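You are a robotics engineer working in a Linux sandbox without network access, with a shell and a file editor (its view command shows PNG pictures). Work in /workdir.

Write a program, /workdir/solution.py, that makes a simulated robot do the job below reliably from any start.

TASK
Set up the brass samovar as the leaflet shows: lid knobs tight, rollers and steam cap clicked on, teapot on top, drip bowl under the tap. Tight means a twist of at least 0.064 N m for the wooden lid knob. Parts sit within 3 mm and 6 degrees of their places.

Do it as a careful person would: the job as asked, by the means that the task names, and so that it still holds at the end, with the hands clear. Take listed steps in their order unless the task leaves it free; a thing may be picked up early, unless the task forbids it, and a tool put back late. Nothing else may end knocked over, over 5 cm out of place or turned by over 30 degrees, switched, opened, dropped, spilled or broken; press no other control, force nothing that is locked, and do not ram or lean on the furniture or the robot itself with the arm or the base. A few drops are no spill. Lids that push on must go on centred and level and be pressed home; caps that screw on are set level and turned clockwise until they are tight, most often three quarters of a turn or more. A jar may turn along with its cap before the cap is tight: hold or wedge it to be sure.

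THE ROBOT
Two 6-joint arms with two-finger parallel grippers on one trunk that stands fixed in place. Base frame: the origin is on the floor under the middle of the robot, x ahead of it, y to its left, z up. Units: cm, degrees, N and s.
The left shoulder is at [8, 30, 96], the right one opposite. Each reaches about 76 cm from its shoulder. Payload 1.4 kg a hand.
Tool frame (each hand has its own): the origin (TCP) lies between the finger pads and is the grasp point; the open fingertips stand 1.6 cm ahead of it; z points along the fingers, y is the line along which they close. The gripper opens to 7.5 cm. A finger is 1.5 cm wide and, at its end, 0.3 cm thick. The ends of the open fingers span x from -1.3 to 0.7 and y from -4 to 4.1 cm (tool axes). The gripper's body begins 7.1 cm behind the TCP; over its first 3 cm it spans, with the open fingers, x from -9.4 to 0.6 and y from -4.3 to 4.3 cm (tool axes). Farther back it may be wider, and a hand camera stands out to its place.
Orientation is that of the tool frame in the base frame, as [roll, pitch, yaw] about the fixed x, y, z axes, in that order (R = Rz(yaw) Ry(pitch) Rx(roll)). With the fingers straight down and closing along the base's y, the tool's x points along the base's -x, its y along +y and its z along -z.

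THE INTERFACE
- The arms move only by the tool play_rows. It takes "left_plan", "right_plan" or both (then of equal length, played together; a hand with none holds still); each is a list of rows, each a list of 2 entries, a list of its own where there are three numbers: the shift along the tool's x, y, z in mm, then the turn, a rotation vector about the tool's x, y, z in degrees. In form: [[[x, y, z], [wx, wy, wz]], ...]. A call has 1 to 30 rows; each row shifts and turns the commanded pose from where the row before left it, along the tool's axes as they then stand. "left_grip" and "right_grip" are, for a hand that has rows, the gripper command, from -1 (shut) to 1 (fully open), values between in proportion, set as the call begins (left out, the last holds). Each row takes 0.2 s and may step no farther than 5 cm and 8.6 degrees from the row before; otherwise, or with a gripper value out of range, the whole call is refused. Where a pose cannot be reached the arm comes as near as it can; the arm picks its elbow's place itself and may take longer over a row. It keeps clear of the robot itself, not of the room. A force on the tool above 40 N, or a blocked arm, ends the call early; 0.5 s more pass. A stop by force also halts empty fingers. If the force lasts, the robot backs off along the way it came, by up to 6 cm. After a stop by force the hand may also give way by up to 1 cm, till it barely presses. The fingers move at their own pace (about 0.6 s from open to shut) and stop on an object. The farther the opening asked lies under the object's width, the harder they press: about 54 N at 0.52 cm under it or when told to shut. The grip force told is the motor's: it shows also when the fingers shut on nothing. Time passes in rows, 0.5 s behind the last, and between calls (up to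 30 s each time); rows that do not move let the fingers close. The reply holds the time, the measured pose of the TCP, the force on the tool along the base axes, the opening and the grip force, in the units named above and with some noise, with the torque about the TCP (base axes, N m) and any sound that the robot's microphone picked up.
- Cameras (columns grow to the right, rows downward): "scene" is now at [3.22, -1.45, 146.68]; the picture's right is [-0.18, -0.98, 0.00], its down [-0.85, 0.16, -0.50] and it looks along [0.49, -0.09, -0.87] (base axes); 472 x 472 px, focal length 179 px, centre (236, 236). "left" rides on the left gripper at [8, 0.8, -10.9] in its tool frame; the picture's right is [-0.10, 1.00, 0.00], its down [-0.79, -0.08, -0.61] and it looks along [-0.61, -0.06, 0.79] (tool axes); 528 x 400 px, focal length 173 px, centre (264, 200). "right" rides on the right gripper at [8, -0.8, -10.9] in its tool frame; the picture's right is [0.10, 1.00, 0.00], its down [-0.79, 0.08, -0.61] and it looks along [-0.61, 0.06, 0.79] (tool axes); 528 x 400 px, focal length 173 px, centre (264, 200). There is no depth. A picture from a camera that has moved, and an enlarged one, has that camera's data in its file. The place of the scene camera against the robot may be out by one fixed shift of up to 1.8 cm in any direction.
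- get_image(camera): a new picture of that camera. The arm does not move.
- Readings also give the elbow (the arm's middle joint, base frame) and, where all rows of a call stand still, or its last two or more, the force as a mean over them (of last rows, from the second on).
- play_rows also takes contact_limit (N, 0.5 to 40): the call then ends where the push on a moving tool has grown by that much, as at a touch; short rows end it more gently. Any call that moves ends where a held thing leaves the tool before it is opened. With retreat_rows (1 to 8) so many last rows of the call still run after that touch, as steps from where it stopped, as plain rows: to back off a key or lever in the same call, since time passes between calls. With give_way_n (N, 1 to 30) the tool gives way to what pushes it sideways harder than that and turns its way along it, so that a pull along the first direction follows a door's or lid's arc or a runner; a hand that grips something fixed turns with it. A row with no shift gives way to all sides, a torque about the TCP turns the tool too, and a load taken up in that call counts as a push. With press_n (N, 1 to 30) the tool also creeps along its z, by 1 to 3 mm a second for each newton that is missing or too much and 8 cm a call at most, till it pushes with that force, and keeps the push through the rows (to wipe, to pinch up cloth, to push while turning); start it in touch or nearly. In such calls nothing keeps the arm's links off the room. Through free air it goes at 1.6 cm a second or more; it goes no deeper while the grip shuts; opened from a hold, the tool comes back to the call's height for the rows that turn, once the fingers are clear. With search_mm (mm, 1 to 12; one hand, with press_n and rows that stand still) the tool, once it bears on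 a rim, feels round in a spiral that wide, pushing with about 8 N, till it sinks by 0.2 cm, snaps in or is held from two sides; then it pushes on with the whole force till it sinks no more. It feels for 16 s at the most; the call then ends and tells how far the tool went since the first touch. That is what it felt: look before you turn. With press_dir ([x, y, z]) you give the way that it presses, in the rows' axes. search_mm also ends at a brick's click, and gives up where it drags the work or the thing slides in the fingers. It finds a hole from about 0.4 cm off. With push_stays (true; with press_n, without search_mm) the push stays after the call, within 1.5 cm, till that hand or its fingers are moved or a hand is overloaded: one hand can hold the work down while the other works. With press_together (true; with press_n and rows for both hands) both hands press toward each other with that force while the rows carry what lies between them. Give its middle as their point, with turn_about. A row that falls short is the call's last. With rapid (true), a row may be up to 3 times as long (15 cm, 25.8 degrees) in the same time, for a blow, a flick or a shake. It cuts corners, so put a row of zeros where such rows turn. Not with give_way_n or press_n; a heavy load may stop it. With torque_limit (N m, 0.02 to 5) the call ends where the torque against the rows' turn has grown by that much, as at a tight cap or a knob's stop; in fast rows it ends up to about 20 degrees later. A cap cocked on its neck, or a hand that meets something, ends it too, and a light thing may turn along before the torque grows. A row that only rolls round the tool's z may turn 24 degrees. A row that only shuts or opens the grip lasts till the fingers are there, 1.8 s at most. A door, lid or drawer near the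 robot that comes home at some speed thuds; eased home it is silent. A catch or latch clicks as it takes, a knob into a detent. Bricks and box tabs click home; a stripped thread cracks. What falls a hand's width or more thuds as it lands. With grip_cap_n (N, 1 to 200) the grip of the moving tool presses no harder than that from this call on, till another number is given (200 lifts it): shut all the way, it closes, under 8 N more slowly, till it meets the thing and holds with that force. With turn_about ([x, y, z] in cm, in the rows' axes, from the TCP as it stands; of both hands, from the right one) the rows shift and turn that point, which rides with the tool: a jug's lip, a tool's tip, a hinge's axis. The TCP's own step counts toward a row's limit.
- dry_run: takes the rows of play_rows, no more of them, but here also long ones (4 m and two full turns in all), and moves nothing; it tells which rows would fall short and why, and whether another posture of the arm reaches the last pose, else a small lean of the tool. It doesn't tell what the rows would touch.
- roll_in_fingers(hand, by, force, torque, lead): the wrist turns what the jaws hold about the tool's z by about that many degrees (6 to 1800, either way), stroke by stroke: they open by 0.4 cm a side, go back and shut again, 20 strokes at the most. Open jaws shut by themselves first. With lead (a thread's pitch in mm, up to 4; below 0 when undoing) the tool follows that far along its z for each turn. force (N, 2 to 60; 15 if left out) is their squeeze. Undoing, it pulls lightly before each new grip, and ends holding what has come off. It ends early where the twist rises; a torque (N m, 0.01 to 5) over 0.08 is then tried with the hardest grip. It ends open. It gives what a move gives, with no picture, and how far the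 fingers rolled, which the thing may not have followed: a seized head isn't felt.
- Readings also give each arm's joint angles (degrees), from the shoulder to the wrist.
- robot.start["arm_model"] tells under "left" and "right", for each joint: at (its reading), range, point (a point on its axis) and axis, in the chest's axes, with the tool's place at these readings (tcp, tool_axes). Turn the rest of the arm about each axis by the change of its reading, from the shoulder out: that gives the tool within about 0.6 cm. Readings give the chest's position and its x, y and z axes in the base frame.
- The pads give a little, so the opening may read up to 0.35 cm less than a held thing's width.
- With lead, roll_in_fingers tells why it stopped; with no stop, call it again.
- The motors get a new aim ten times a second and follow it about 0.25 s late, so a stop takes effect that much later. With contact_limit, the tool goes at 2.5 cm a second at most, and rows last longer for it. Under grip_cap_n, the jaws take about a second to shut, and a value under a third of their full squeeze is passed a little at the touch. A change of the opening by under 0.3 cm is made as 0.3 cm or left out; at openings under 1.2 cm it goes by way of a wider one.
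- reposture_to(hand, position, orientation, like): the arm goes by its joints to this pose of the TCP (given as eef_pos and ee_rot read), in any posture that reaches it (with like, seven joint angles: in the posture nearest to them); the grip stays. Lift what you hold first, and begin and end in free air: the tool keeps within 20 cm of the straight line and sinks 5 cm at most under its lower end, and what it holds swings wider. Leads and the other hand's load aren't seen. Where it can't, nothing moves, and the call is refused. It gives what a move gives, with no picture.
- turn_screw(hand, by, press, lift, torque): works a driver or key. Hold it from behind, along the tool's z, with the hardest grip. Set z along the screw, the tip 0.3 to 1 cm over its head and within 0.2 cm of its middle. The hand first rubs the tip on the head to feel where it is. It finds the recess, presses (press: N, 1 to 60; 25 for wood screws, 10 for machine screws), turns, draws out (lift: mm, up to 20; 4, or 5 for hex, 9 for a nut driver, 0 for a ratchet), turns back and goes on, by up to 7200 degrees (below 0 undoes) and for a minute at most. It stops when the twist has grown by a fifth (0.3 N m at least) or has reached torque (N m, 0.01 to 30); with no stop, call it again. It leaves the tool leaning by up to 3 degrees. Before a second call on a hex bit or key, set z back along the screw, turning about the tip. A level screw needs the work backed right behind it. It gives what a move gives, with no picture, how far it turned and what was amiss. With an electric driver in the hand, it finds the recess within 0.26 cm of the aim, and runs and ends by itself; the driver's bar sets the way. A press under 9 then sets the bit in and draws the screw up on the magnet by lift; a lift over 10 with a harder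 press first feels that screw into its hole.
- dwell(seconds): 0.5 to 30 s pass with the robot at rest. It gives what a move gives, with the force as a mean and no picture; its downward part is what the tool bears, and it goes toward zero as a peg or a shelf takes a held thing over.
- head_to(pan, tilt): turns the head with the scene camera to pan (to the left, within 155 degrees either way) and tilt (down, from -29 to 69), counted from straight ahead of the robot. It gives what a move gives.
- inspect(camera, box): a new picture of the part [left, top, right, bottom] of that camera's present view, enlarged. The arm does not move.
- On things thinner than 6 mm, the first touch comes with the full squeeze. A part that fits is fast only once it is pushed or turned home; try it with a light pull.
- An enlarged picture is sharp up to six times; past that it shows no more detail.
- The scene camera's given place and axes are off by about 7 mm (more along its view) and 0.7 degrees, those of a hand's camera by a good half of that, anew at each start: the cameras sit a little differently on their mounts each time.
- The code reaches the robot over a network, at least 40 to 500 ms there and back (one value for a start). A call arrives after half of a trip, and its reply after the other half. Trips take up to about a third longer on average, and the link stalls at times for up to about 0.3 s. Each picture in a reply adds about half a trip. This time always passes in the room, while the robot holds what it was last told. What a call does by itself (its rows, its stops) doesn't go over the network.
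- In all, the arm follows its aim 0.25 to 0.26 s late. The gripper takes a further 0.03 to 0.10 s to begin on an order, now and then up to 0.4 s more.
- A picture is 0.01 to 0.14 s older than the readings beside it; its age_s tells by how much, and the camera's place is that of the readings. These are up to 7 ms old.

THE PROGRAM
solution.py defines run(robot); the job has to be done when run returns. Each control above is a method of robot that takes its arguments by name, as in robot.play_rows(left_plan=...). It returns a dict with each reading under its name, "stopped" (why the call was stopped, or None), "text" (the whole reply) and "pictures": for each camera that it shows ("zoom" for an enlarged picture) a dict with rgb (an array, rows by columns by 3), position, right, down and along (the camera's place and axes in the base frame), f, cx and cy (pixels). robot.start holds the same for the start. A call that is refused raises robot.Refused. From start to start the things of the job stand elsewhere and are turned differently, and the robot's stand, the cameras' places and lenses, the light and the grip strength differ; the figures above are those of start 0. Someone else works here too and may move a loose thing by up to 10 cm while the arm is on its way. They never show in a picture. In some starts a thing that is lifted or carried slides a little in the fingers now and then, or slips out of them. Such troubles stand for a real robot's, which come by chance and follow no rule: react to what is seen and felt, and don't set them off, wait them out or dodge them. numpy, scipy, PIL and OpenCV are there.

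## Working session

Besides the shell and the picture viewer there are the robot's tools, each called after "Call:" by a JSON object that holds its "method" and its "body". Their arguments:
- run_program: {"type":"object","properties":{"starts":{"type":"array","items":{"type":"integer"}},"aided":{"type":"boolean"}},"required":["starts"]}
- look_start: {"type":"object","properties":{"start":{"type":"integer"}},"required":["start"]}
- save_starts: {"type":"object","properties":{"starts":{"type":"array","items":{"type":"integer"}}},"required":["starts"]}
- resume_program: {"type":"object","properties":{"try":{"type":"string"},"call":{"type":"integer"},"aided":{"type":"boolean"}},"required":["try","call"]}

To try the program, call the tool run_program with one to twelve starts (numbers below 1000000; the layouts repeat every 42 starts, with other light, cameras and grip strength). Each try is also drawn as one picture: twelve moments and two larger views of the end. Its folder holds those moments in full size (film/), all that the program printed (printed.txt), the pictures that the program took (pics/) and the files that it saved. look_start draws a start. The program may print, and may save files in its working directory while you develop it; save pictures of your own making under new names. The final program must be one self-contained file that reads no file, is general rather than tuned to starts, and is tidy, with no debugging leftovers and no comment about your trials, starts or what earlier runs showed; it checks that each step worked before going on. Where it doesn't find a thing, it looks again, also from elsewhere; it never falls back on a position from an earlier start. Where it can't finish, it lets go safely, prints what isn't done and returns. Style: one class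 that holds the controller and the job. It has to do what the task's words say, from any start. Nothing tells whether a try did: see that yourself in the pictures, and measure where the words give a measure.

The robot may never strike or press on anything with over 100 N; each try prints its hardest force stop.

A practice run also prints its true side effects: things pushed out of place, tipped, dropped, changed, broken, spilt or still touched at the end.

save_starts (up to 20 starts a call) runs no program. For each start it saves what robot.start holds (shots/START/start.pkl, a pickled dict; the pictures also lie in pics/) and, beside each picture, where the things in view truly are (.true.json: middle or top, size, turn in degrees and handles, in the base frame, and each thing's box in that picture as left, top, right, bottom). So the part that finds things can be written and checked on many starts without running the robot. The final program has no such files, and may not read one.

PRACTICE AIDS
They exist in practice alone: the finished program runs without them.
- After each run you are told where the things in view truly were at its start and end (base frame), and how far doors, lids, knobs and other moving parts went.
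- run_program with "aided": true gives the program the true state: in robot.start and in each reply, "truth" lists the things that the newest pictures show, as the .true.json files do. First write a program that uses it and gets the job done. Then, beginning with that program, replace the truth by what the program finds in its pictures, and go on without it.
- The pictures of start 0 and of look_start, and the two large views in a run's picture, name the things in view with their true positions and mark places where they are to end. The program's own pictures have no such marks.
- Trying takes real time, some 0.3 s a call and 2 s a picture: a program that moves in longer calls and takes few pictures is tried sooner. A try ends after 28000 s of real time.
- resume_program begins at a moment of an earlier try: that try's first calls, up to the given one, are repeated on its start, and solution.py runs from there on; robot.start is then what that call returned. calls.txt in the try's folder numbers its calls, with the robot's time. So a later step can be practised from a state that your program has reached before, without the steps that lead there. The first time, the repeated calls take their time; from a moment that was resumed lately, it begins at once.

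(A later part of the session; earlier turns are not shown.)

```bash
cd /workdir; cat src/a_geom.py src/b_shape.py src/c_parts.py
```

```text
"""Sets up a brass samovar as its leaflet shows, with two arms and three cameras.

Every part has a shape model whose edges are fitted to the pictures. That gives the true pose of
the parts and of the hands, which the arms' own readings miss by millimetres and degrees.
Units are cm, degrees and N; poses are 4x4 matrices in the base frame unless told otherwise.
"""
import itertools
from functools import cached_property

import cv2
import numpy as np
from scipy.spatial import ConvexHull, cKDTree
from scipy.spatial.transform import Rotation

X, Y, Z = np.eye(3)
inv, norm = np.linalg.inv, np.linalg.norm
RANDOM = np.random.default_rng(1)


# ---------------------------------------------------------------- geometry

def unit(v):
    v = np.asarray(v, float)
    return v / (norm(v, axis=-1, keepdims=True) + 1e-12)


def turn(vector):
    """Rotation matrix of a rotation vector in degrees."""
    return cv2.Rodrigues(np.radians(np.asarray(vector, float)))[0]


def rotvec(R):
    return np.degrees(Rotation.from_matrix(R[:3, :3]).as_rotvec())


def pose(position=(0, 0, 0), R=None):
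    T = np.eye(4)
    T[:3, 3] = position
    if R is not None:
        T[:3, :3] = R
    return T


def upright(position, yaw=0):
    return pose(position, turn(Z * yaw))


def shifted(T, shift):
    return pose(shift) @ T


def turned(T, vector, pivot):
    R = turn(vector)
    return pose(pivot + R @ (T[:3, 3] - pivot), R @ T[:3, :3])


def apply(T, points):
    return np.asarray(points, float) @ T[:3, :3].T + T[:3, 3]


def heading(v):
    return np.degrees(np.arctan2(v[1], v[0]))


def wrap(angle, period=360):
    return (angle + period / 2) % period - period / 2


def angle_between(a, b):
    return np.degrees(np.arctan2(norm(np.cross(a, b)), np.dot(a, b)))


def swing(a, b):
    """The smallest rotation vector that takes direction a to b."""
    return unit(np.cross(a, b)) * angle_between(a, b)


def across(axis):
    """Two unit vectors square to the axis and to each other."""
    a = unit(np.cross(axis, X if abs(axis[0]) < 0.8 else Y))
    return a, np.cross(axis, a)


def twist(T):
    return np.r_[T[:3, 3], rotvec(T)]


def untwist(v):
    """The pose, or poses, of a shift and a rotation vector."""
    v = np.asarray(v, float)
    T = np.tile(np.eye(4), v.shape[:-1] + (1, 1))
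    T[..., :3, 3] = v[..., :3]
    T[..., :3, :3] = Rotation.from_rotvec(np.radians(v[..., 3:])).as_matrix()
    return T


def adjoint(T):
    """Takes a small twist in the axes of T to the parent's axes."""
    R, A = T[:3, :3], np.zeros((6, 6))
    A[:3, :3] = A[3:, 3:] = R
    A[:3, 3:] = np.radians(np.cross(T[:3, 3], R.T).T)
    return A


def spins(angles):
    return untwist(np.outer(angles, np.r_[0, 0, 0, Z]))


def box_distance(points, low, high):
    beyond = np.maximum(np.subtract(low, points), np.subtract(points, high))
    return norm(np.maximum(beyond, 0), axis=-1) + np.minimum(beyond.max(-1), 0)


def first(items):
    return items[0]


def camera_pose(picture):
    U, _, V = np.linalg.svd(np.c_[picture['right'], picture['down'], picture['along']])
    return pose(picture['position'], U @ V)

# ---------------------------------------------------------------- shapes

class Shape:
    """A solid made of turned pieces and convex blocks; it tells where its edges show."""

    def __init__(self, spacing):
        self.spacing = spacing
        self.cones, self.blocks = np.zeros((0, 9)), []
        self.creases, self.sides = np.zeros((0, 14)), np.zeros((0, 16))
        self.cloud = np.zeros((0, 3))

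    def _count(self, length):
        return int(np.ceil(length / self.spacing))

    def lathe(self, profile, at=(0, 0, 0), axis=Z, rims=True):
        """A turned piece. The profile of (radius, height) runs up the outside, then inward."""
        profile, at, axis = np.array(profile, float), np.array(at, float), unit(axis)
        steps = np.diff(profile, axis=0)
        normals = unit(steps[:, ::-1] * [1, -1])
        e1, e2 = across(axis)
        for (r, h), step, n in zip(profile, steps, normals):
            rise = step[1] if abs(step[1]) > 1e-3 else 1e-3
            self.cones = np.vstack([self.cones, np.r_[at + h * axis, axis, rise, r, step[0] / rise]])
            if n[0] > 0.05:
                count = self._count(norm(step))
                rows = [np.r_[at + (h + k * step[1]) * axis, axis, r + k * step[0], n, step, side, 0, 0, 0, 0]
                        for k in (np.arange(count) + 0.5) / count for side in (-1, 1)]
                self.sides = np.vstack([self.sides, rows])
        for (r, h), n1, n2 in zip(profile[1:], normals, normals[1:]):
            if not rims or n1[0] * n2[1] - n1[1] * n2[0] <= 0:
                continue
            angles = np.linspace(0, 2 * np.pi, max(12, self._count(2 * np.pi * r)), endpoint=False)
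            out = np.outer(np.cos(angles), e1) + np.outer(np.sin(angles), e2)
            rows = np.c_[at + h * axis + r * out, np.cross(axis, out), n1[0] * out + n1[1] * axis,
                         n2[0] * out + n2[1] * axis, np.full(len(out), n1 @ n2 < 0.72), np.zeros(len(out))]
            self.creases = np.vstack([self.creases, rows])
        for a, b in zip(profile, profile[1:]):
            for r, h in np.linspace(a, b, self._count(norm(b - a)) + 1):
                angles = np.linspace(0, 2 * np.pi, 1 + self._count(2 * np.pi * r), endpoint=False)[:, None]
                self.cloud = np.vstack([self.cloud, at + h * axis + r * (np.cos(angles) * e1 + np.sin(angles) * e2)])
        return self

    def tube(self, points, radii):
        points = np.array(points, float)
        radii = np.broadcast_to(radii, len(points))
        for a, b, ra, rb in zip(points, points[1:], radii, radii[1:]):
            self.lathe([(ra, 0), (rb, norm(b - a))], a, b - a, rims=False)
        return self

    def block(self, points, edges=True):
        """The convex hull of the points."""
        points = np.array(points, float)
        hull = ConvexHull(points)
        self.blocks.append(np.unique(hull.equations.round(5), axis=0))
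        for a, b, c in points[hull.simplices]:
            n = self._count(min(max(norm(b - a), norm(c - a)), 40 * self.spacing))
            u, v = np.triu_indices(n + 1)
            self.cloud = np.vstack([self.cloud, a + np.outer(u, b - a) / n + np.outer(n - v, c - a) / n])
        pairs = [(i, j) for i, near in enumerate(hull.neighbors) for j in near if j > i]
        for i, j in pairs if edges else []:
            n1, n2 = hull.equations[[i, j], :3]
            a, b = points[np.intersect1d(hull.simplices[i], hull.simplices[j])]
            count = self._count(norm(b - a))
            if n1 @ n2 < 0.999:
                rows = [np.r_[a + k * (b - a), unit(b - a), n1, n2, n1 @ n2 < 0.72, 0]
                        for k in (np.arange(count) + 0.5) / count]
                self.creases = np.vstack([self.creases, rows])
        return self

    def box(self, xs, ys, zs, edges=True):
        return self.block(list(itertools.product(xs, ys, zs)), edges)

    @cached_property
    def middle(self):
        return (self.cloud.min(0) + self.cloud.max(0)) / 2

    @cached_property
    def reach(self):
        return norm(self.cloud - self.middle, axis=1).max() + 0.05

    @cached_property
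    def surface(self):
        """Points spread evenly over the solid."""
        return self.cloud[np.unique(np.floor(self.cloud / (0.7 * self.spacing)), axis=0, return_index=True)[1]]

    def edges(self, eye):
        """Points, tangents and outward normals of the edges that face the eye, and which are outlines."""
        c, s = self.creases, self.sides
        facing = [((eye - c[:, :3]) * c[:, k:k + 3]).sum(1) > 0 for k in (6, 9)]
        outline = facing[0] != facing[1]
        shown = outline | (facing[0] & (c[:, 12] > 0))
        axis, to_eye = s[:, 3:6], eye - s[:, :3]
        height = (to_eye * axis).sum(1)
        level = to_eye - height[:, None] * axis
        cos = (s[:, 7] * s[:, 6] - s[:, 8] * height) / (s[:, 7] * norm(level, axis=1) + 1e-9)
        sin = np.sqrt(np.clip(1 - cos ** 2, 0, 1)) * s[:, 11]
        out = cos[:, None] * unit(level) + sin[:, None] * np.cross(axis, unit(level))
        keep = np.r_[shown, np.abs(cos) < 0.98]
        return (np.vstack([c[:, :3], s[:, :3] + s[:, 6:7] * out])[keep],
                np.vstack([c[:, 3:6], unit(s[:, 9:10] * out + s[:, 10:11] * axis)])[keep],
                np.vstack([unit(c[:, 6:9] + c[:, 9:12]), s[:, 7:8] * out + s[:, 8:9] * axis])[keep],
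                np.r_[outline, np.ones(len(s), bool)][keep])

    def hides(self, eye, points):
        """Which of the points the solid hides from the eye."""
        hidden = np.zeros(len(points), bool)
        middle, reach = self.middle, self.reach
        rays = points - eye
        along = np.clip(rays @ (middle - eye) / (rays ** 2).sum(1), 0, 1)
        near = norm(eye + along[:, None] * rays - middle, axis=1) < reach
        rays, hit = rays[near], np.zeros(near.sum(), bool)
        if not len(rays):
            return hidden
        with np.errstate(divide='ignore', invalid='ignore'):
            if len(self.cones):
                offset, axis = eye - self.cones[:, :3], self.cones[:, 3:6]
                rise, radius, slope = self.cones[:, 6:].T
                h0, dh = (offset * axis).sum(1), rays @ axis.T
                r0, dr = radius + slope * h0, slope * dh
                a = (rays ** 2).sum(1)[:, None] - dh ** 2 - dr ** 2
                b = rays @ offset.T - h0 * dh - r0 * dr
                root = np.sqrt(b * b - a * ((offset ** 2).sum(1) - h0 ** 2 - r0 ** 2))
                for t in ((-b - root) / a, (-b + root) / a):
                    k = (h0 + t * dh) / rise
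                    hit |= ((t > 0) & (t < 1) & (k >= 0) & (k <= 1)).any(1)
            for planes in self.blocks:
                rate = rays @ planes[:, :3].T + 1e-12
                t = -(planes[:, :3] @ eye + planes[:, 3]) / rate
                hit |= np.where(rate < 0, t, 0).max(1).clip(0) < np.where(rate > 0, t, 1).min(1).clip(None, 1)
        hidden[near] = hit
        return hidden



# ---------------------------------------------------------------- the things of the job
# A part's origin is the middle of its foot. The samovar's tap and the lid's vent point along -x.

def samovar_shape():
    shape = Shape(0.3).box((-5.42, 5.42), (-5.42, 5.42), (1.3, 1.9))
    shape.lathe([(4.4, 1.9), (4.4, 2.58), (2.78, 3.24), (2.78, 5.28), (2.95, 5.84), (5.22, 6.66), (6.55, 8.49),
                 (6.76, 12.04), (6.58, 15.35), (6.12, 16.86), (6.53, 17.13), (6.53, 17.23), (5.92, 17.23), (5.92, 9),
                 (2.18, 9), (2.18, 20.5), (1.88, 20.64), (1.81, 20.64), (1.81, 9)])
    for sx, sy in itertools.product((-1, 1), repeat=2):
        xs = (2.61 * sx, 3.05 * sx)
        shape.box(xs, (5.6 * sy, 10.08 * sy), (14.11, 14.67))
        shape.box(xs, (9.73 * sy, 10.08 * sy), (14.67, 15.37)).box(xs, (8.73 * sy, 9.08 * sy), (14.67, 15.37))
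    shape.lathe([(0, 6.86), (0.72, 6.86), (1.08, 7.3), (1.08, 9.64), (0.65, 9.64), (0.65, 7.4)], (-9.82, 0, 0))
    shape.tube([(-6, 0, 8.22), (-9.2, 0, 8.22)], 0.62)
    return shape.tube([(-10.8, 0, 8.22), (-12.02, 0, 8.22), (-12.4, 0, 7.57), (-12.87, 0, 6.06)], 0.47)


def lid_shape():
    shape = Shape(0.25).lathe([(5.4, 0), (5.64, 0), (5.64, 0.5), (6.6, 0.5), (6.6, 0.8), (4.5, 1.1), (2.7, 1.3),
                               (2.7, 2.21), (2.59, 2.44), (2.27, 2.44), (2.27, 0.6), (5.4, 0.6)])
    shape.spacing = 0.13
    for y in (-4.61, 4.61):
        shape.lathe([(0.23, 1.1), (0.23, 1.96), (0.16, 2.06), (0, 2.06)], (0, y, 0))
    return shape.lathe([(0.4, 1.1), (0.4, 1.75), (0.32, 1.87), (0, 1.87)], (-4.63, 0, 0))


def key_shape():
    shape = Shape(0.15).lathe([(0, 0), (0.34, 0), (0.47, 0.27), (0.47, 2.1), (0.84, 2.1), (0.84, 2.29), (0.36, 2.53),
                               (0.25, 3.4), (0, 3.4)])
    a = np.arange(13) * np.pi / 6
    for y, z in ((-0.92, 4.07), (0.92, 4.07), (0, 5.2)):
        shape.tube(np.c_[0 * a, y + 0.7 * np.cos(a), z + 0.7 * np.sin(a)], 0.21)
    return shape


def teapot_shape():
    shape = Shape(0.25).lathe([(0, 0), (2.65, 0), (2.65, 0.62), (3.9, 1.8), (4.33, 2.98), (3.7, 5.07), (2.3, 5.98),
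                               (2.52, 6.58), (2.56, 6.8), (2.2, 6.8), (2.1, 6.1), (3.8, 3), (0, 0.5)])
    handle = (3.25, 5.09), (5.3, 5.61), (6.32, 5.48), (7.08, 4.02), (6.26, 3.13), (4.22, 2.16)
    shape.tube([(0, -y, z) for y, z in handle], 0.4)
    return shape.tube([(0, 3.86, 2.41), (0, 5.43, 3.5), (0, 6.07, 5.32), (0, 7.32, 6.66)], 0.56)


def cutting_board_shape():
    shape = Shape(0.5).box((-9.95, 9.95), (-13.95, 13.95), (0.05, 0.92)).box((-8, -3), (9.85, 12.65), (1, 1.4))
    shape.spacing = 0.25
    return shape.lathe([(1.3, 1.4), (1.3, 2.6), (0.6, 2.6), (0.6, 1.4)], (-5.5, 11.25, 0))


# A finger's cross-sections in the tool frame: z, from x, to x, from y, to y.
FINGER_SECTIONS = np.array([(-5, -7.78, 0.58, 0.29, 2.28), (-3.2, -4.84, 0.56, 0.21, 1.54), (-1.3, -2.91, 0.54, 0, 0.75),
                            (1.15, -1.02, 0.55, 0, 0.28), (1.6, -0.5, 0.47, 0, 0.26)])


def finger_spheres():
    spheres = []
    for z in (1.46, 1.1, 0.6, 0, -0.7, -1.5, -2.5, -3.7, -5.1):
        x0, x1, y0, y1 = (np.interp(z, FINGER_SECTIONS[:, 0], column) for column in FINGER_SECTIONS.T[1:])
        r = (y1 - y0) / 2
        spheres += [(x, y0 + r, z, r) for x in np.linspace(x0 + r, x1 - r, 5)]
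    return np.array(spheres)


def finger_shape(side):
    shape = Shape(0.2)
    for pair in zip(FINGER_SECTIONS, FINGER_SECTIONS[1:]):
        shape.block([(x, side * y, s[0]) for s in pair for x in s[1:3] for y in s[3:]])
    c = shape.creases
    shape.creases = c[((abs(c[:, 5]) > 0.1) | (c[:, 2] > 1.59)) & (c[:, 12] > 0)]
    return shape


SAMOVAR, CUTTING_BOARD = samovar_shape(), cutting_board_shape()
BOARD_HALF = np.array([10, 14])
GREEN_BOARD = Shape(0.5).box((-9.92, 9.92), (-13.92, 13.92), (0.05, 0.92))
TABLE_SIZE, TABLE_HEIGHT = np.array([80.0, 121.6]), 74.0
TABLE = Shape(1.5).box((0, TABLE_SIZE[0]), (-TABLE_SIZE[1] / 2, TABLE_SIZE[1] / 2), (-3, -0.12))
LEAFLET = Shape(1).block([(x, y, z) for x, z in ((0, 0), (15.3, 26.5), (19.3, 0)) for y in (-21, 21)])
FINGERS = finger_shape(-1), finger_shape(1)
PALM = Shape(3).box((-10, 1), (-6.2, 6.2), (-9.3, -5), False).box((-7.4, -1.4), (-3, 3), (-21, -9), False)
FOREARM = Shape(5).block([(x, y, z + k) for x, z in ((-3, 0), (27, 6)) for y in (-4, 4) for k in (-4, 4)], False)
WRIST = Shape(5).box((0, 11), (-3.5, 3.5), (-3.5, 10), False)


class Grip:
    """A way to pinch a part: where, along which line, how wide it is there and how far up the fingers."""

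    def __init__(self, middle, closing, width, depth=1.1, spare=1.5, cost=0.0):
        self.middle, self.closing, self.width = np.array(middle, float), closing, width
        self.depth, self.opening, self.cost = depth, min(width + spare, 7.5), cost

    def tool(self, pitch, side):
        """The tool's pose in the part's frame, leaning by the pitch from the part's axis."""
        y = side * self.closing
        R = turn(-pitch * y) @ np.c_[np.cross(y, -Z), y, -Z]
        return pose(self.middle, R) @ pose((0.03, 0, -self.depth))


class Kind:
    """A kind of part.

    rests are the tilts at which it can lie. period is the turn about its axis that leaves it the
    same (0: any). A hold is a grip with a pose of the tool; twins are moves that leave the part the same.
    """

    def __init__(self, name, colour, shape, grips, rests=(0,), period=0, reversible=False, weight=0.0):
        self.name, self.colour, self.shape, self.weight = name, colour, shape, weight
        self.lead = shape.middle if reversible else np.zeros(3)
        self.rests, self.period, self.reversible = rests, period, reversible
        self.twins = spins(np.arange(0, 360, period or 15))
        if reversible:
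            self.twins = np.vstack([self.twins, turned(np.eye(4), 180 * X, shape.middle) @ self.twins])
        pitches = np.arange(-180, 180, 7.5) if len(rests) > 1 else np.arange(-30, 91, 5) + rests[0]
        holds = [(grip, spin @ grip.tool(pitch, side)) for grip in grips for pitch in pitches
                 for spin in spins(np.arange(0, 360, 15) if period == 360 else [0])
                 for side in ((1, -1) if grip.middle[:2].any() else (1,))]
        self.grips, self.tools = [grip for grip, _ in holds], np.array([tool for _, tool in holds])

    def resting(self, tilt, yaw):
        """Its pose at rest, with its middle over the origin."""
        R = turn(Z * yaw) @ turn(Y * tilt)
        return pose((R @ -self.shape.middle) * [1, 1, 0] - Z * (self.shape.cloud @ R[2]).min(), R)

    def yaws(self, tilt, step):
        """The turns that make it look different at this tilt."""
        return np.arange(0, (self.period or 1) if tilt % 180 == 0 else 180 if self.reversible else 360, step)


def lathe(spacing, *profile):
    return Shape(spacing).lathe(profile)


ROLLER = Kind('handle roller', 'wood', lathe(
    0.15, (0, 0), (0.22, 0), (0.22, 0.6), (0.68, 0.6), (0.85, 1.7), (0.85, 4.6), (0.68, 5.7), (0.22, 5.7),
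    (0.22, 6.3), (0, 6.3)), [Grip((0, 0, 3.15), Y, 1.7, 1.15)], rests=(90,), reversible=True)
KEY = Kind('tap key', 'brass', key_shape(), [Grip((0, 0, 4.6), X, 0.42, 0.6, 2), Grip((0, 0, 4.07), Y, 3.66, 0.4, cost=0.7),
                                              Grip((0, 0, 4.07), Y, 3.66, 1.25, cost=2)], rests=(0, 99), period=180)
LID = Kind('ring lid', 'brass', lid_shape(), [Grip((0, 0, 2.15), Y, 5.4)], period=360)
KNOB = Kind('lid knob', 'wood', lathe(
    0.1, (0.25, 0), (0.77, 0), (0.77, 0.29), (0.56, 0.5), (0.98, 0.85), (1.1, 1.83), (0.85, 2.27), (0, 2.42)),
    [Grip((0, 0, 1.5), Y, 2.15, spare=1)], rests=(0, 87, 180))
TURNING = Grip((0, 0, 1.9), Y, 2.15, 1.0, 1.0)
STEAM_CAP = Kind('steam cap', 'brass', lathe(0.1, (0.4, 0), (0.75, 0), (0.75, 1), (0.52, 1.39), (0, 1.5)),
                 [Grip((0, 0, 0.9), Y, 1.5)], rests=(0, 90))
FLUE_CAP = Kind('flue cap', 'brass', lathe(
    0.13, (0, 0), (1.65, 0), (1.65, 0.6), (2.26, 0.6), (2.26, 0.85), (1.25, 1.15), (0.4, 1.4), (0.4, 1.62), (0.77, 1.65),
    (0.77, 2.22), (0.55, 2.44), (0, 2.5)), [Grip((0, 0, 2.15), Y, 1.55)])
CROWN = Kind('crown', 'brass', lathe(
    0.25, (2.75, 0), (2.96, 0), (2.96, 4.46), (3.68, 5.21), (3.68, 6), (3.33, 6), (3.33, 5.34), (2.75, 5.34), (2.75, 0)),
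    [Grip((3.5, 0, 6.15), X, 0.37, spare=1.3)])
TEAPOT = Kind('teapot', 'china', teapot_shape(), [Grip((0, 0, 6.7), Y, 5.1)], period=360)
TEAPOT_LID = Kind('teapot lid', 'china', lathe(
    0.13, (0, 0), (2, 0), (2, 0.6), (2.62, 0.6), (2.62, 0.78), (1.31, 1.32), (0.41, 1.46), (0.41, 1.85), (0.71, 1.9),
    (0.71, 2.53), (0.5, 2.72), (0, 2.8)), [Grip((0, 0, 2.3), Y, 1.42)])
BOWL = Kind('drip bowl', 'brass', lathe(
    0.2, (0, 0), (1.7, 0), (1.7, 0.25), (2.67, 1.45), (2.9, 3), (2.71, 3), (2.47, 1.5), (1.5, 0.35), (0, 0.35)),
    [Grip((0, 0, 2.6), Y, 5.8), Grip((2.78, 0, 2.8), X, 0.2, cost=0.5)])
KINDS = (LID, TEAPOT, CROWN, BOWL, TEAPOT_LID, FLUE_CAP, ROLLER, ROLLER, KEY, KNOB, KNOB, STEAM_CAP)
```

```bash
cd /workdir; cat src/d_fit.py src/e_arm.py src/f_head.py
```

```text
# ---------------------------------------------------------------- fitting shapes to pictures

class Frame:
    """A pose that a fit may adjust: of a thing, a hand or a camera, carried by its parent."""

    def __init__(self, T, shape=None, parent=None):
        self.T, self.shape, self.parent = T.copy(), shape, parent

    @property
    def world(self):
        return self.T if self.parent is None else self.parent.world @ self.T

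    @property
    def middle(self):
        return apply(self.world, self.shape.middle)

    def move(self, M):
        """Makes a move that is given in the base frame."""
        self.T = self.T @ inv(self.world) @ M @ self.world

    def carried_by(self, frame):
        return frame is self or (self.parent is not None and self.parent.carried_by(frame))


class Part(Frame):
    """A part of the job: loose, held (a hand is its parent) or set on a seat."""

    def __init__(self, kind, T):
        super().__init__(T, kind.shape)
        self.kind, self.set, self.held, self.examined, self.fast, self.turned = kind, None, False, False, False, 0

    def attach(self, parent):
        self.T, self.parent = self.world if parent is None else inv(parent.world) @ self.world, parent


def hidden_by(things, eye, points):
    hidden = np.zeros(len(points), bool)
    for thing in things if len(points) else []:
        local = inv(thing.world)
        hidden |= thing.shape.hides(apply(local, eye), apply(local, points))
    return hidden


class Picture:
    """One picture, the frame of its camera, and the things whose edges or bulk show in it."""

    def __init__(self, data, camera, things=(), screens=()):
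        self.rgb, self.f = data['rgb'], data['f']
        self.centre = np.array([data['cx'], data['cy']]) - 0.5
        self.size = np.array(self.rgb.shape[1::-1])
        self.camera, self.things, self.screens = camera, list(things), list(screens)
        self.cast = data.get('cast', np.zeros(2))
        self.smooth, self.maps = cv2.GaussianBlur(self.rgb.astype(np.float32), (0, 0), 0.9), {}
        # Edges are taken from the root of the brightness, so that those of dark things count too.
        lifted = cv2.GaussianBlur(24 * np.sqrt(self.rgb + np.float32(10)), (0, 0), 1.1)
        gx, gy = (cv2.Sobel(lifted, cv2.CV_32F, *d, scale=1 / 8) for d in ((1, 0), (0, 1)))
        self.tensor = np.dstack([(gx * gx).sum(2), (gx * gy).sum(2), (gy * gy).sum(2)])
        self.grain = 2 + 2 * np.sqrt(np.median((self.tensor[..., 0] + self.tensor[..., 2])[::4, ::4]))

    def cut(self, middle, radius, things, scale=1):
        """The part of the picture about a place, with other things in it."""
        pixel, depth = self.project(middle)
        low, high = (np.clip(pixel + k * radius * self.f / depth, [0, 0] + 8 * (k > 0) * np.ones(2), self.size - 8 * (k < 0))
                     .astype(int) for k in (-1, 1))
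        high -= (high - low) % scale
        rgb = cv2.resize(self.rgb[low[1]:high[1], low[0]:high[0]], tuple((high - low) // scale), interpolation=cv2.INTER_AREA)
        cx, cy = (self.centre + 0.5 - low) / scale
        return Picture(dict(rgb=rgb, f=self.f / scale, cx=cx, cy=cy, cast=self.cast), self.camera, things,
                       self.things + self.screens)

    def project(self, points):
        local = apply(inv(self.camera.world), points)
        return local[..., :2] / np.maximum(local[..., 2:], 1e-3) * self.f + self.centre, local[..., 2]

    def ray(self, pixel):
        return self.camera.world[:3, :3] @ unit(np.r_[(np.asarray(pixel) - self.centre) / self.f, 1])

    def holds(self, pixels, border=2):
        return ((pixels > border) & (pixels < self.size - 1 - border)).all(-1)

    def sample(self, image, points):
        """The image's values where the points show, for those in the picture."""
        pixels = self.project(points)[0]
        u, v = np.round(np.clip(pixels, 0, self.size - 1)).astype(int).T
        return (image[v, u].T * self.holds(pixels)).T

    @cached_property
    def chroma(self):
        return -np.diff(np.log(self.smooth + 8)).astype(np.float32)

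    def coloured(self, colour):
        red, yellow = np.moveaxis(self.chroma - self.cast, -1, 0)
        if colour == 'brass':
            return (yellow > 0.3 + 1.1 * np.maximum(red, 0)) & (red > -0.15)
        if colour == 'wood':
            return (red > 0.2) & (yellow < 0.95 * red)
        return (red > -0.07) & (red < 0.2) & (yellow < 0.3)

    def hidden(self, points, but=None):
        things = [thing for thing in dict.fromkeys(self.things + self.screens) if thing is not but]
        return hidden_by(things, self.camera.world[:3, 3], points)

    def edges(self, thing):
        """The thing's visible edge points: place, pixel, outward pixel normal, depth, outline or not."""
        T, eye = thing.world, self.camera.world[:3, 3]
        points, tangents, normals, outline = thing.shape.edges(apply(inv(T), eye))
        points, tangents, normals = apply(T, points), tangents @ T[:3, :3].T, normals @ T[:3, :3].T
        pixels, depth = self.project(points)
        along = self.project(points + 0.01 * tangents)[0] - pixels
        keep = self.holds(pixels) & (depth > 2) & (norm(along, axis=1) * depth > 0.002 * self.f)
        index = np.flatnonzero(keep)
        index = index[~self.hidden(points[index] + 0.03 * normals[index])]
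        # One point for every few pixels is enough.
        index = index[np.unique((pixels[index] // 3) @ [1, 1000], return_index=True)[1]]
        side = unit(along[index, ::-1] * [1, -1])
        outward = self.project(points[index] + 0.01 * normals[index])[0] - pixels[index]
        side *= np.where((side * outward).sum(1) < 0, -1, 1)[:, None]
        return points[index], pixels[index], side, depth[index], outline[index]

    def _strength(self, tensor, normals):
        xx, xy, yy = np.moveaxis(tensor, -1, 0)
        nx, ny = normals[..., 0], normals[..., 1]
        square = np.maximum(xx * nx * nx + 2 * xy * nx * ny + yy * ny * ny, 0)
        return np.maximum(np.sqrt(square) - 1.5 * np.sqrt(np.maximum(xx + yy - square, 0)), 0)

    def peaks(self, pixels, normals, span):
        """Edge peaks along each normal: their offsets in pixels and their weights from 0 to 1."""
        steps = np.arange(-span - 1, span + 2)
        grid = (pixels[:, None] + steps[:, None] * normals[:, None]).astype(np.float32)
        g = self._strength(cv2.remap(self.tensor, grid, None, cv2.INTER_LINEAR), normals[:, None])
        left, mid, right = g[:, :-2], g[:, 1:-1], g[:, 2:]
        offsets = steps[1:-1] + np.clip(0.5 * (right - left) / (2 * mid - left - right + 1e-6), -0.5, 0.5)
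        return offsets, np.where((mid >= left) & (mid > right), mid ** 2 / (mid ** 2 + self.grain ** 2), 0)

    def edge_maps(self, slack):
        """Edge weight in each of 12 directions, spread by the slack in pixels."""
        slack = int(round(slack))
        if slack not in self.maps:
            maps = []
            for angle in np.arange(12) * np.pi / 12:
                g = self._strength(self.tensor, np.array([np.cos(angle), np.sin(angle)], np.float32))
                g = g * g / (g * g + (1.5 * self.grain) ** 2)
                if slack:
                    g = cv2.dilate(g, cv2.getStructuringElement(cv2.MORPH_ELLIPSE, (2 * slack + 1,) * 2))
                    g = cv2.GaussianBlur(g, (0, 0), 0.6 * slack)
                maps.append(g - 0.6 * cv2.blur(g, (8 * slack + 15,) * 2))
            self.maps[slack] = np.array(maps, np.float32)
        return self.maps[slack]

    def support(self, thing, within=1.5):
        """How well the picture bears out the thing's edges, from 0 to 1, and how many were tried."""
        _, pixels, normals, depth, outline = self.edges(thing)
        if not len(pixels):
            return 0.0, 0
        within = np.maximum(within, 0.03 * self.f / depth)[:, None]
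        offsets, weights = self.peaks(pixels, normals, int(within.max()) + 2)
        best = (weights * np.exp(-0.5 * (offsets / within) ** 2)).max(1)
        return float(np.average(best, weights=np.where(outline, 1, 0.4))), len(pixels)

    def tint(self, part):
        """The share of the part's visible surface that has its colour."""
        points = apply(part.world, part.shape.surface[::len(part.shape.surface) // 200 + 1])
        points = points[self.holds(self.project(points)[0]) & ~self.hidden(points, but=part)]
        return float(self.sample(self.coloured(part.kind.colour), points).mean()) if len(points) else 0.0

    def score(self, part):
        """How sure it is, by edges and colour, that the part is there."""
        support, count = self.support(part)
        return support * min(1.0, 0.3 + self.tint(part)) * (count > 15)


def doubt_about(frame, shifts, turns):
    """A covariance in a thing's own axes, from deviations along and about the base's axes at its middle."""
    A = inv(adjoint(frame.world)) @ adjoint(pose(frame.middle))
    return A @ np.diag(np.maximum(np.r_[shifts, turns], 0.01) ** 2) @ A.T


def information(sigmas):
    sigmas = np.asarray(sigmas, float)
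    return inv(sigmas) if sigmas.ndim == 2 else np.diag(1 / np.maximum(sigmas, 1e-3) ** 2)


def fit(pictures, free, slacks=(0.3, 0.12, 0.05), priors=None):
    """Adjusts the free frames till the things' edges lie on those in the pictures.

    free maps each frame to its doubt: six standard deviations along and about its own axes, or a
    covariance. Each slack, in cm, is how far from the model a round looks for edges.
    Returns the covariance of each free frame.
    """
    frames = list(free)
    priors = {f: (priors or {}).get(f, f.T).copy() for f in frames}
    prior = np.zeros((6 * len(frames),) * 2)
    for i, frame in enumerate(frames):
        prior[6 * i:6 * i + 6, 6 * i:6 * i + 6] = information(free[frame])
    normal = prior
    for slack in slacks:
        terms, adjoints = [], [adjoint(f.world) for f in frames]
        for picture in pictures:
            for thing in picture.things:
                signs = [thing.carried_by(f) - picture.camera.carried_by(f) for f in frames]
                points, pixels, normals, depth, outline = picture.edges(thing) if any(signs) else [[]] * 5
                if len(points) < 4:
                    continue
                slope = np.c_[normals, -(normals * (pixels - picture.centre)).sum(1) / picture.f]
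                slope = (slope * (picture.f / depth)[:, None]) @ picture.camera.world[:3, :3].T
                rows = np.c_[slope, np.radians(np.cross(points, slope))]
                width = np.clip(slack * picture.f / depth, 0.9, 20)
                noise = np.hypot(0.5, 0.02 * picture.f / depth) * np.sqrt(np.maximum(len(points) / 40, 1))
                terms.append((np.hstack([s * rows @ A for s, A in zip(signs, adjoints)]), width,
                              np.where(outline, 1, 0.5) / noise ** 2,
                              *picture.peaks(pixels, normals, int(2.5 * width.max()) + 1)))
        drift = np.concatenate([twist(inv(priors[f]) @ f.T) for f in frames])
        step = np.zeros(len(prior))
        for narrowing in (1, 1, 1, 0.8, 0.65, 0.5, 0.5):
            normal, pull = prior.copy(), -prior @ drift
            for J, width, trust, offsets, weights in terms:
                width = np.maximum(width * narrowing, 0.8)
                likely = weights * np.exp(-0.5 * ((offsets - (J @ step)[:, None]) / width[:, None]) ** 2)
                total = likely.sum(1)
                target = (likely ** 2 * offsets).sum(1) / ((likely ** 2).sum(1) + 1e-30)
                w = trust * total / (total + 0.25)
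                normal += J.T @ (J * w[:, None])
                pull += J.T @ (w * target)
            step = np.linalg.solve(normal, pull)
        for i, frame in enumerate(frames):
            frame.T = frame.T @ untwist(step[6 * i:6 * i + 6])
    covariance = inv(normal)
    return {f: covariance[6 * i:6 * i + 6, 6 * i:6 * i + 6] for i, f in enumerate(frames)}


def sweep(pictures, frame, moves, slack):
    """Scores each of many small moves (4x4, base frame) of a frame by the edges in the pictures."""
    scores, total = np.zeros(len(moves)), 1e-9
    for picture in pictures:
        for thing in picture.things:
            sign = thing.carried_by(frame) - picture.camera.carried_by(frame)
            points, _, normals, depth, outline = picture.edges(thing) if sign else [[]] * 5
            if len(points) < 4:
                continue
            pick = np.unique(np.linspace(0, len(points) - 1, 150).astype(int))
            weights = np.where(outline[pick], 1, 0.5) * (len(points) / len(pick)) ** 0.5
            maps = picture.edge_maps(np.clip(slack * picture.f / np.median(depth), 0, 10))
            bins = np.round(np.arctan2(normals[pick, 1], normals[pick, 0]) * 12 / np.pi).astype(int) % 12
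            M = (inv(picture.camera.world) @ (moves if sign > 0 else inv(moves))).astype(np.float32)
            local = M[:, :3, :3] @ points[pick].T.astype(np.float32) + M[:, :3, 3:]
            scale = picture.f / np.maximum(local[:, 2], 0.5)
            u, v = ((local[:, k] * scale + picture.centre[k] + 0.5).astype(int) for k in (0, 1))
            inside = (u >= 0) & (v >= 0) & (u < picture.size[0]) & (v < picture.size[1])
            scores += (maps[bins, v * inside, u * inside] * inside) @ weights
            total += weights.sum()
    return scores / total


def grid_moves(T, extents, steps):
    """Moves (base frame) that shift and turn a pose through a grid in its own axes."""
    axes = [np.arange(-int(e / s + 1e-6), int(e / s + 1e-6) + 1) * s for e, s in zip(extents, steps)]
    return T @ untwist(np.stack(np.meshgrid(*axes, indexing='ij'), -1).reshape(-1, 6)) @ inv(T)


def snap(pictures, frame, moves, slack):
    """Makes the best of the moves."""
    scores = sweep(pictures, frame, moves, slack)
    frame.move(moves[scores.argmax()])
    return scores.max()


def search(pictures, frame, doubt, slacks, count=3000):
    """Finds where a frame's edges fit best within its doubt, by ever finer random tries."""
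    root, start = np.linalg.cholesky(inv(information(doubt))), frame.world
    best = np.zeros((1, 6))
    for k, slack in enumerate(slacks):
        tries = best[RANDOM.integers(len(best), size=count)] + RANDOM.normal(size=(count, 6)) * 1.2 * 0.4 ** k
        tries[:len(best)] = best
        scores = sweep(pictures, frame, start @ untwist(tries @ root.T) @ inv(frame.world), slack)
        best = tries[np.argsort(0.002 * (tries ** 2).sum(1) - scores)[:count // 100]]
        frame.move(start @ untwist(root @ best[0]) @ inv(frame.world))


# ---------------------------------------------------------------- an arm

def joint(offset, axis, degrees):
    """Poses at an offset, turned about x, y or z (0, 1, 2) by each of the angles."""
    T = np.tile(pose(offset), np.shape(degrees) + (1, 1))
    i, j = (axis + 1) % 3, (axis + 2) % 3
    T[..., i, i] = T[..., j, j] = np.cos(np.radians(degrees))
    T[..., j, i] = np.sin(np.radians(degrees))
    T[..., i, j] = -T[..., j, i]
    return T


class Arm:
    """One arm's kinematics, and what has been learnt of how its true joints differ from their readings.

    Joint angles are true ones unless they are called readings. The errors are a Kalman filter's state:
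    joint offsets, joint flex under load, a twist of the base, and one of the tool that fades with travel.
    """
    LOW, HIGH = np.array([-148, -88, 16, -88, 2, -118]), np.array([173, 118, 175, 88, 178, 118])
    PARKED = np.array([-66, -8, 92, 78, 90, 0.])
    FLANGE = pose((16.63, 0, -4.4), turn(Y * 90))
    WEIGHTS = ((1, (0, 0, 13), 12), (2, (12, 0, 5), 9), (3, (4, 0, 2), 4.5), (4, (3, 0, 0), 4), (5, (8, 0, 0), 6))
    FRICTION = np.array([0.25, 0.17, 0.08, 0.52, 0.44, 0.38])
    SLIP = np.array([0.16, 0.35, 0.45, 0.35, 0.3, 0.7])
    STIFFNESS = np.radians([80, 80, 80, 10, 10, 10])
    FLEX, FLEX_DOUBT = np.array([0, 0, 0, 0, 0, 0.]), np.array([0.01, 0.3, 0.3, 1, 1, 1])
    LOCAL_DOUBT = np.array([0.1, 0.1, 0.1, 0.2, 0.2, 0.2])

    # Spheres (x, y, z, radius) that cover the links, the gripper's body and a finger.
    LINK_SPHERES = {1: [(0, 0, 13, 6), (0, 0, 20, 6)], 2: [(6.1 * k, 0, 1.5 * k, 5.5) for k in range(5)],
                    3: [(7.4, 0, 6.3, 5.2), (7.4, 0, 0, 4.5)]}
    PALM_SPHERES = np.array([(x, y, -7.6, 2.3) for x in (-8.2, -5.7, -3.2, -0.7) for y in (-3, 0, 3)]
                            + [(-4.4, 0, z, 3.8) for z in (-11, -14, -17, -20)]
                            + [(-8.5, 0, -10, 2.4), (2, 0, -13.5, 1.8), (5.3, 0, -13, 1.8), (8.7, 0, -11.8, 1.9)])
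    FINGER_SPHERES = finger_spheres()

    def __init__(self, name):
        self.name, self.side = name, 1 if name == 'left' else -1
        self.shoulder = np.array([6, 30 * self.side, 96])
        self.errors = np.r_[np.zeros(6), self.FLEX, np.zeros(12)]
        self.doubt = np.diag(np.r_[[2.0] * 6, self.FLEX_DOUBT, 1.2, 1.2, 0.4, 0.3, 0.3, 1, self.LOCAL_DOUBT] ** 2)
        self.readings = self.command = self.held = None
        self.load, self.push, self.bias = 0.0, np.zeros(3), np.zeros(6)
        self.hand = Frame(np.eye(4), PALM)
        self.camera = Frame(np.eye(4), parent=self.hand)
        self.fingers = [Frame(np.eye(4), shape, self.hand) for shape in FINGERS]
        self.limbs = Frame(np.eye(4), FOREARM), Frame(np.eye(4), WRIST)

    def links(self, q):
        """The frames of the six links and of the tool."""
        q, s = np.moveaxis(np.asarray(q, float), -1, 0), self.side
        steps = (joint(self.shoulder, 2, -s * q[0]), joint((2, 0, 0), 1, q[1]), joint((0, 0, 26.4), 1, q[2] - 90),
                 joint((24.5, 0, 6), 1, q[3]), joint((7.4, 0, 0), 2, s * (q[4] - 90)), joint((0, 0, 0), 0, -s * q[5]),
                 self.FLANGE)
        return list(itertools.accumulate(steps, np.matmul))

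    def angles(self, T):
        """The joint angles that put the tool at the poses; NaN where none do."""
        wrist = T @ inv(self.FLANGE)
        x, y, z = np.moveaxis(wrist[..., :3, 3] - self.shoulder, -1, 0)
        pan = np.arctan2(y, x)
        R = joint((0, 0, 0), 2, -np.degrees(pan)) @ wrist
        pitch, roll = np.arctan2(-R[..., 2, 0], R[..., 0, 0]), np.arctan2(-R[..., 1, 2], R[..., 1, 1])
        u, v = np.hypot(x, y) - 2 - 7.4 * np.cos(pitch), z + 7.4 * np.sin(pitch)
        with np.errstate(invalid='ignore'):
            lean = np.pi / 2 - np.arctan2(v, u) - np.arccos((60.71 + u * u + v * v) / (52.8 * np.hypot(u, v)))
        fore = np.arctan2(6, 24.5) - np.arctan2(v - 26.4 * np.cos(lean), u - 26.4 * np.sin(lean))
        yaw = np.arcsin(np.clip(R[..., 1, 0], -1, 1))
        return np.degrees(np.stack([-self.side * pan, lean, fore - lean + np.pi / 2, pitch - fore,
                                    np.pi / 2 + self.side * yaw, -self.side * roll], -1))

    def jacobian(self, q):
        """The tool's shift and turn (base axes) for a degree of each joint."""
        links, s = self.links(q), self.side
        axes = [sign * link[:3, k] for link, k, sign in zip(links, (2, 1, 1, 1, 2, 0), (-s, 1, 1, 1, s, -s))]
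        return np.array([np.r_[np.radians(np.cross(a, links[6][:3, 3] - link[:3, 3])), a]
                         for a, link in zip(axes, links)]).T

    def torques(self, q, force):
        """The joint torques, in N m, that go with a force at the tool."""
        return np.degrees(force @ self.jacobian(q)[:3]) / 100

    def weight(self, q):
        """The torques that the arm's own weight and its load put on the joints."""
        links, J = self.links(q), self.jacobian(q)
        total = self.torques(q, -Z * self.load)
        for k, middle, newtons in self.WEIGHTS:
            rise = np.degrees(J[2]) + np.cross(J[3:].T, apply(links[k], middle) - links[6][:3, 3])[:, 2]
            total[:k + 1] -= newtons * rise[:k + 1] / 100
        return total

    def strength(self, q, way):
        """The hardest push in a direction; any harder, and a joint gives so far that the arm counts as blocked."""
        return 12 / abs(self.torques(q, way) / self.STIFFNESS).max()

    def friction(self, q):
        """The degrees by which each joint trails its command."""
        return self.FRICTION + 0.09 * abs(self.weight(q))

    def true_angles(self, readings, errors=None):
        errors = self.errors if errors is None else errors
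        return readings + errors[:6] + errors[6:12] * self.weight(readings)

    def as_readings(self, q):
        guess = 2 * q - self.true_angles(q)
        return guess + q - self.true_angles(guess)

    def _base(self, errors):
        return pose(self.shoulder) @ untwist(errors[12:18]) @ pose(-self.shoulder)

    def place(self, q, errors=None):
        """Where the tool truly is at these joint angles."""
        errors = self.errors if errors is None else errors
        return self._base(errors) @ self.links(q)[6] @ untwist(errors[18:])

    def reach(self, T):
        """The joint angles that truly put the tool at the poses."""
        return self.angles(inv(self._base(self.errors)) @ T @ inv(untwist(self.errors[18:])))

    def room(self, q):
        """How many degrees the joints have left to their nearest limit."""
        readings = q - self.errors[:6]
        return np.nan_to_num(np.minimum(readings - self.LOW, self.HIGH - readings).min(-1), nan=-99)

    def spheres(self, q, width):
        """Centres and radii of the spheres that cover the arm; the fingers' come first."""
        finger = self.FINGER_SPHERES + np.c_[0, 1, 0, 0] * np.reshape(width, (-1, 1, 1)) / 2
        palm = self.PALM_SPHERES.copy()
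        palm[-1, 1] = 0.8 * self.side
        links, base, tool = self.links(q), self._base(self.errors), self.place(q)
        groups = [(tool, finger), (tool, finger * [1, -1, 1, 1]), (tool, palm[None])]
        groups += [(base @ links[k], np.array([spheres])) for k, spheres in self.LINK_SPHERES.items()]
        return (np.hstack([local[..., :3] @ T[:, :3, :3].swapaxes(1, 2) + T[:, None, :3, 3] for T, local in groups]),
                np.concatenate([local[0, :, 3] for _, local in groups]))

    def opened_to(self, width):
        self.width = width
        for side, finger in zip((-1, 1), self.fingers):
            finger.T = pose(Y * side * width / 2)

    def moved_to(self, readings):
        if self.readings is not None:
            fade = np.r_[np.ones(18), [np.exp(-max(norm(readings - self.readings) - 0.3, 0) / 40)] * 6]
            self.errors *= fade
            self.doubt = self.doubt * np.outer(fade, fade) + np.diag((1 - fade ** 2) * np.r_[[0] * 18, self.LOCAL_DOUBT] ** 2)
        self.readings, self.q = readings, self.true_angles(readings)
        self.hand.T = self.expected = self.place(self.q)
        for limb, link in zip(self.limbs, self.links(self.q)[2:]):
            limb.T = self._base(self.errors) @ link

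    def _sensitivity(self):
        nudged = self.errors + 1e-3 * np.eye(24)
        return np.array([twist(inv(self.expected) @ self.place(self.true_angles(self.readings, e), e))
                         for e in nudged]).T / 1e-3

    def hand_doubt(self):
        H = self._sensitivity()
        return H @ self.doubt @ H.T

    def learn(self, covariance):
        """Takes in a fit that has moved the hand's frame and left it with this covariance."""
        H, seen = self._sensitivity(), self.hand.T
        before = H @ self.doubt @ H.T
        gain = self.doubt @ H.T @ inv(before)
        for _ in range(2):
            self.errors = self.errors + gain @ twist(inv(self.expected) @ seen)
            self.moved_to(self.readings)
        self.doubt = self.doubt - gain @ (before - covariance) @ gain.T


# ---------------------------------------------------------------- the controller and the job

class Failed(Exception):
    """A step did not work out."""


class Seat:
    """The place of a part on its carrier.

    rims are the heights over that place at which the part enters something. The way is the offsets that
    it passes on coming there. A part stands proud until it is fixed. The limits are those of its misfit.
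    """

    def __init__(self, name, kind, carrier, T, rims, fixing=None, way=None):
        self.name, self.kind, self.carrier, self.T, self.rims, self.fixing = name, kind, carrier, T, rims, fixing
        self.way = np.array(way or [(0, 0, rims[0] + 1.5)], float)
        self.proud = {'screw': 0.27, 'click': 0.1, None: 0.0}[fixing]
        self.limits = np.array([0.5, 0.5, 12, 1] if fixing else [0.24, 0.24, 4.5, 4])


LIFT, HOVER, CLICK_FORCE, TIGHT_DRAG, THREAD, TRIES = 4.0, 0.6, 26, 0.7, 1080, 14
SEATS = [Seat('left roller', ROLLER, None, pose((-3.15, 9.4, 15), turn(Y * 90)), [1.0], 'click'),
         Seat('right roller', ROLLER, None, pose((-3.15, -9.4, 15), turn(Y * 90)), [1.0], 'click'),
         Seat('tap key', KEY, None, pose((-9.82, 0, 7.6)), [2.1]),
         Seat('ring lid', LID, None, pose((0, 0, 16.6)), [3.5, 0.65]),
         Seat('left knob', KNOB, LID, pose((0, 4.61, 1.08)), [1.0], 'screw'),
         Seat('right knob', KNOB, LID, pose((0, -4.61, 1.08)), [1.0], 'screw'),
         Seat('steam cap', STEAM_CAP, LID, pose((-4.63, 0, 1.08)), [0.8], 'click'),
         Seat('flue cap', FLUE_CAP, None, pose((0, 0, 20.04)), [0.6]),
         Seat('crown', CROWN, LID, pose((0, 0, 1.15)), [3.75, 1.3]),
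         Seat('teapot', TEAPOT, CROWN, pose((0, 0, 5.34)), [0.7]),
         Seat('teapot lid', TEAPOT_LID, TEAPOT, pose((0, 0, 6.2)), [0.6]),
         Seat('drip bowl', BOWL, None, pose((-12.9, 0, 0)), [0.0], way=[(-5, 0, 1.2), (0, 0, 1.2)])]


class SamovarJob:
    """Holds what is known of the robot and the table, and does the job."""

    def __init__(self, robot):
        self.robot = robot
        self.arms = Arm('left'), Arm('right')
        self.head = Frame(np.eye(4), parent=Frame(np.eye(4)))
        self.fixtures, self.boards, self.parts, self.refuted, self.casts, self.heard = [], [], [], [], {}, ''
        self.take(robot.start)
        self.first_readings = {arm: arm.readings for arm in self.arms}

    def other(self, arm):
        return self.arms[arm is self.arms[0]]
```

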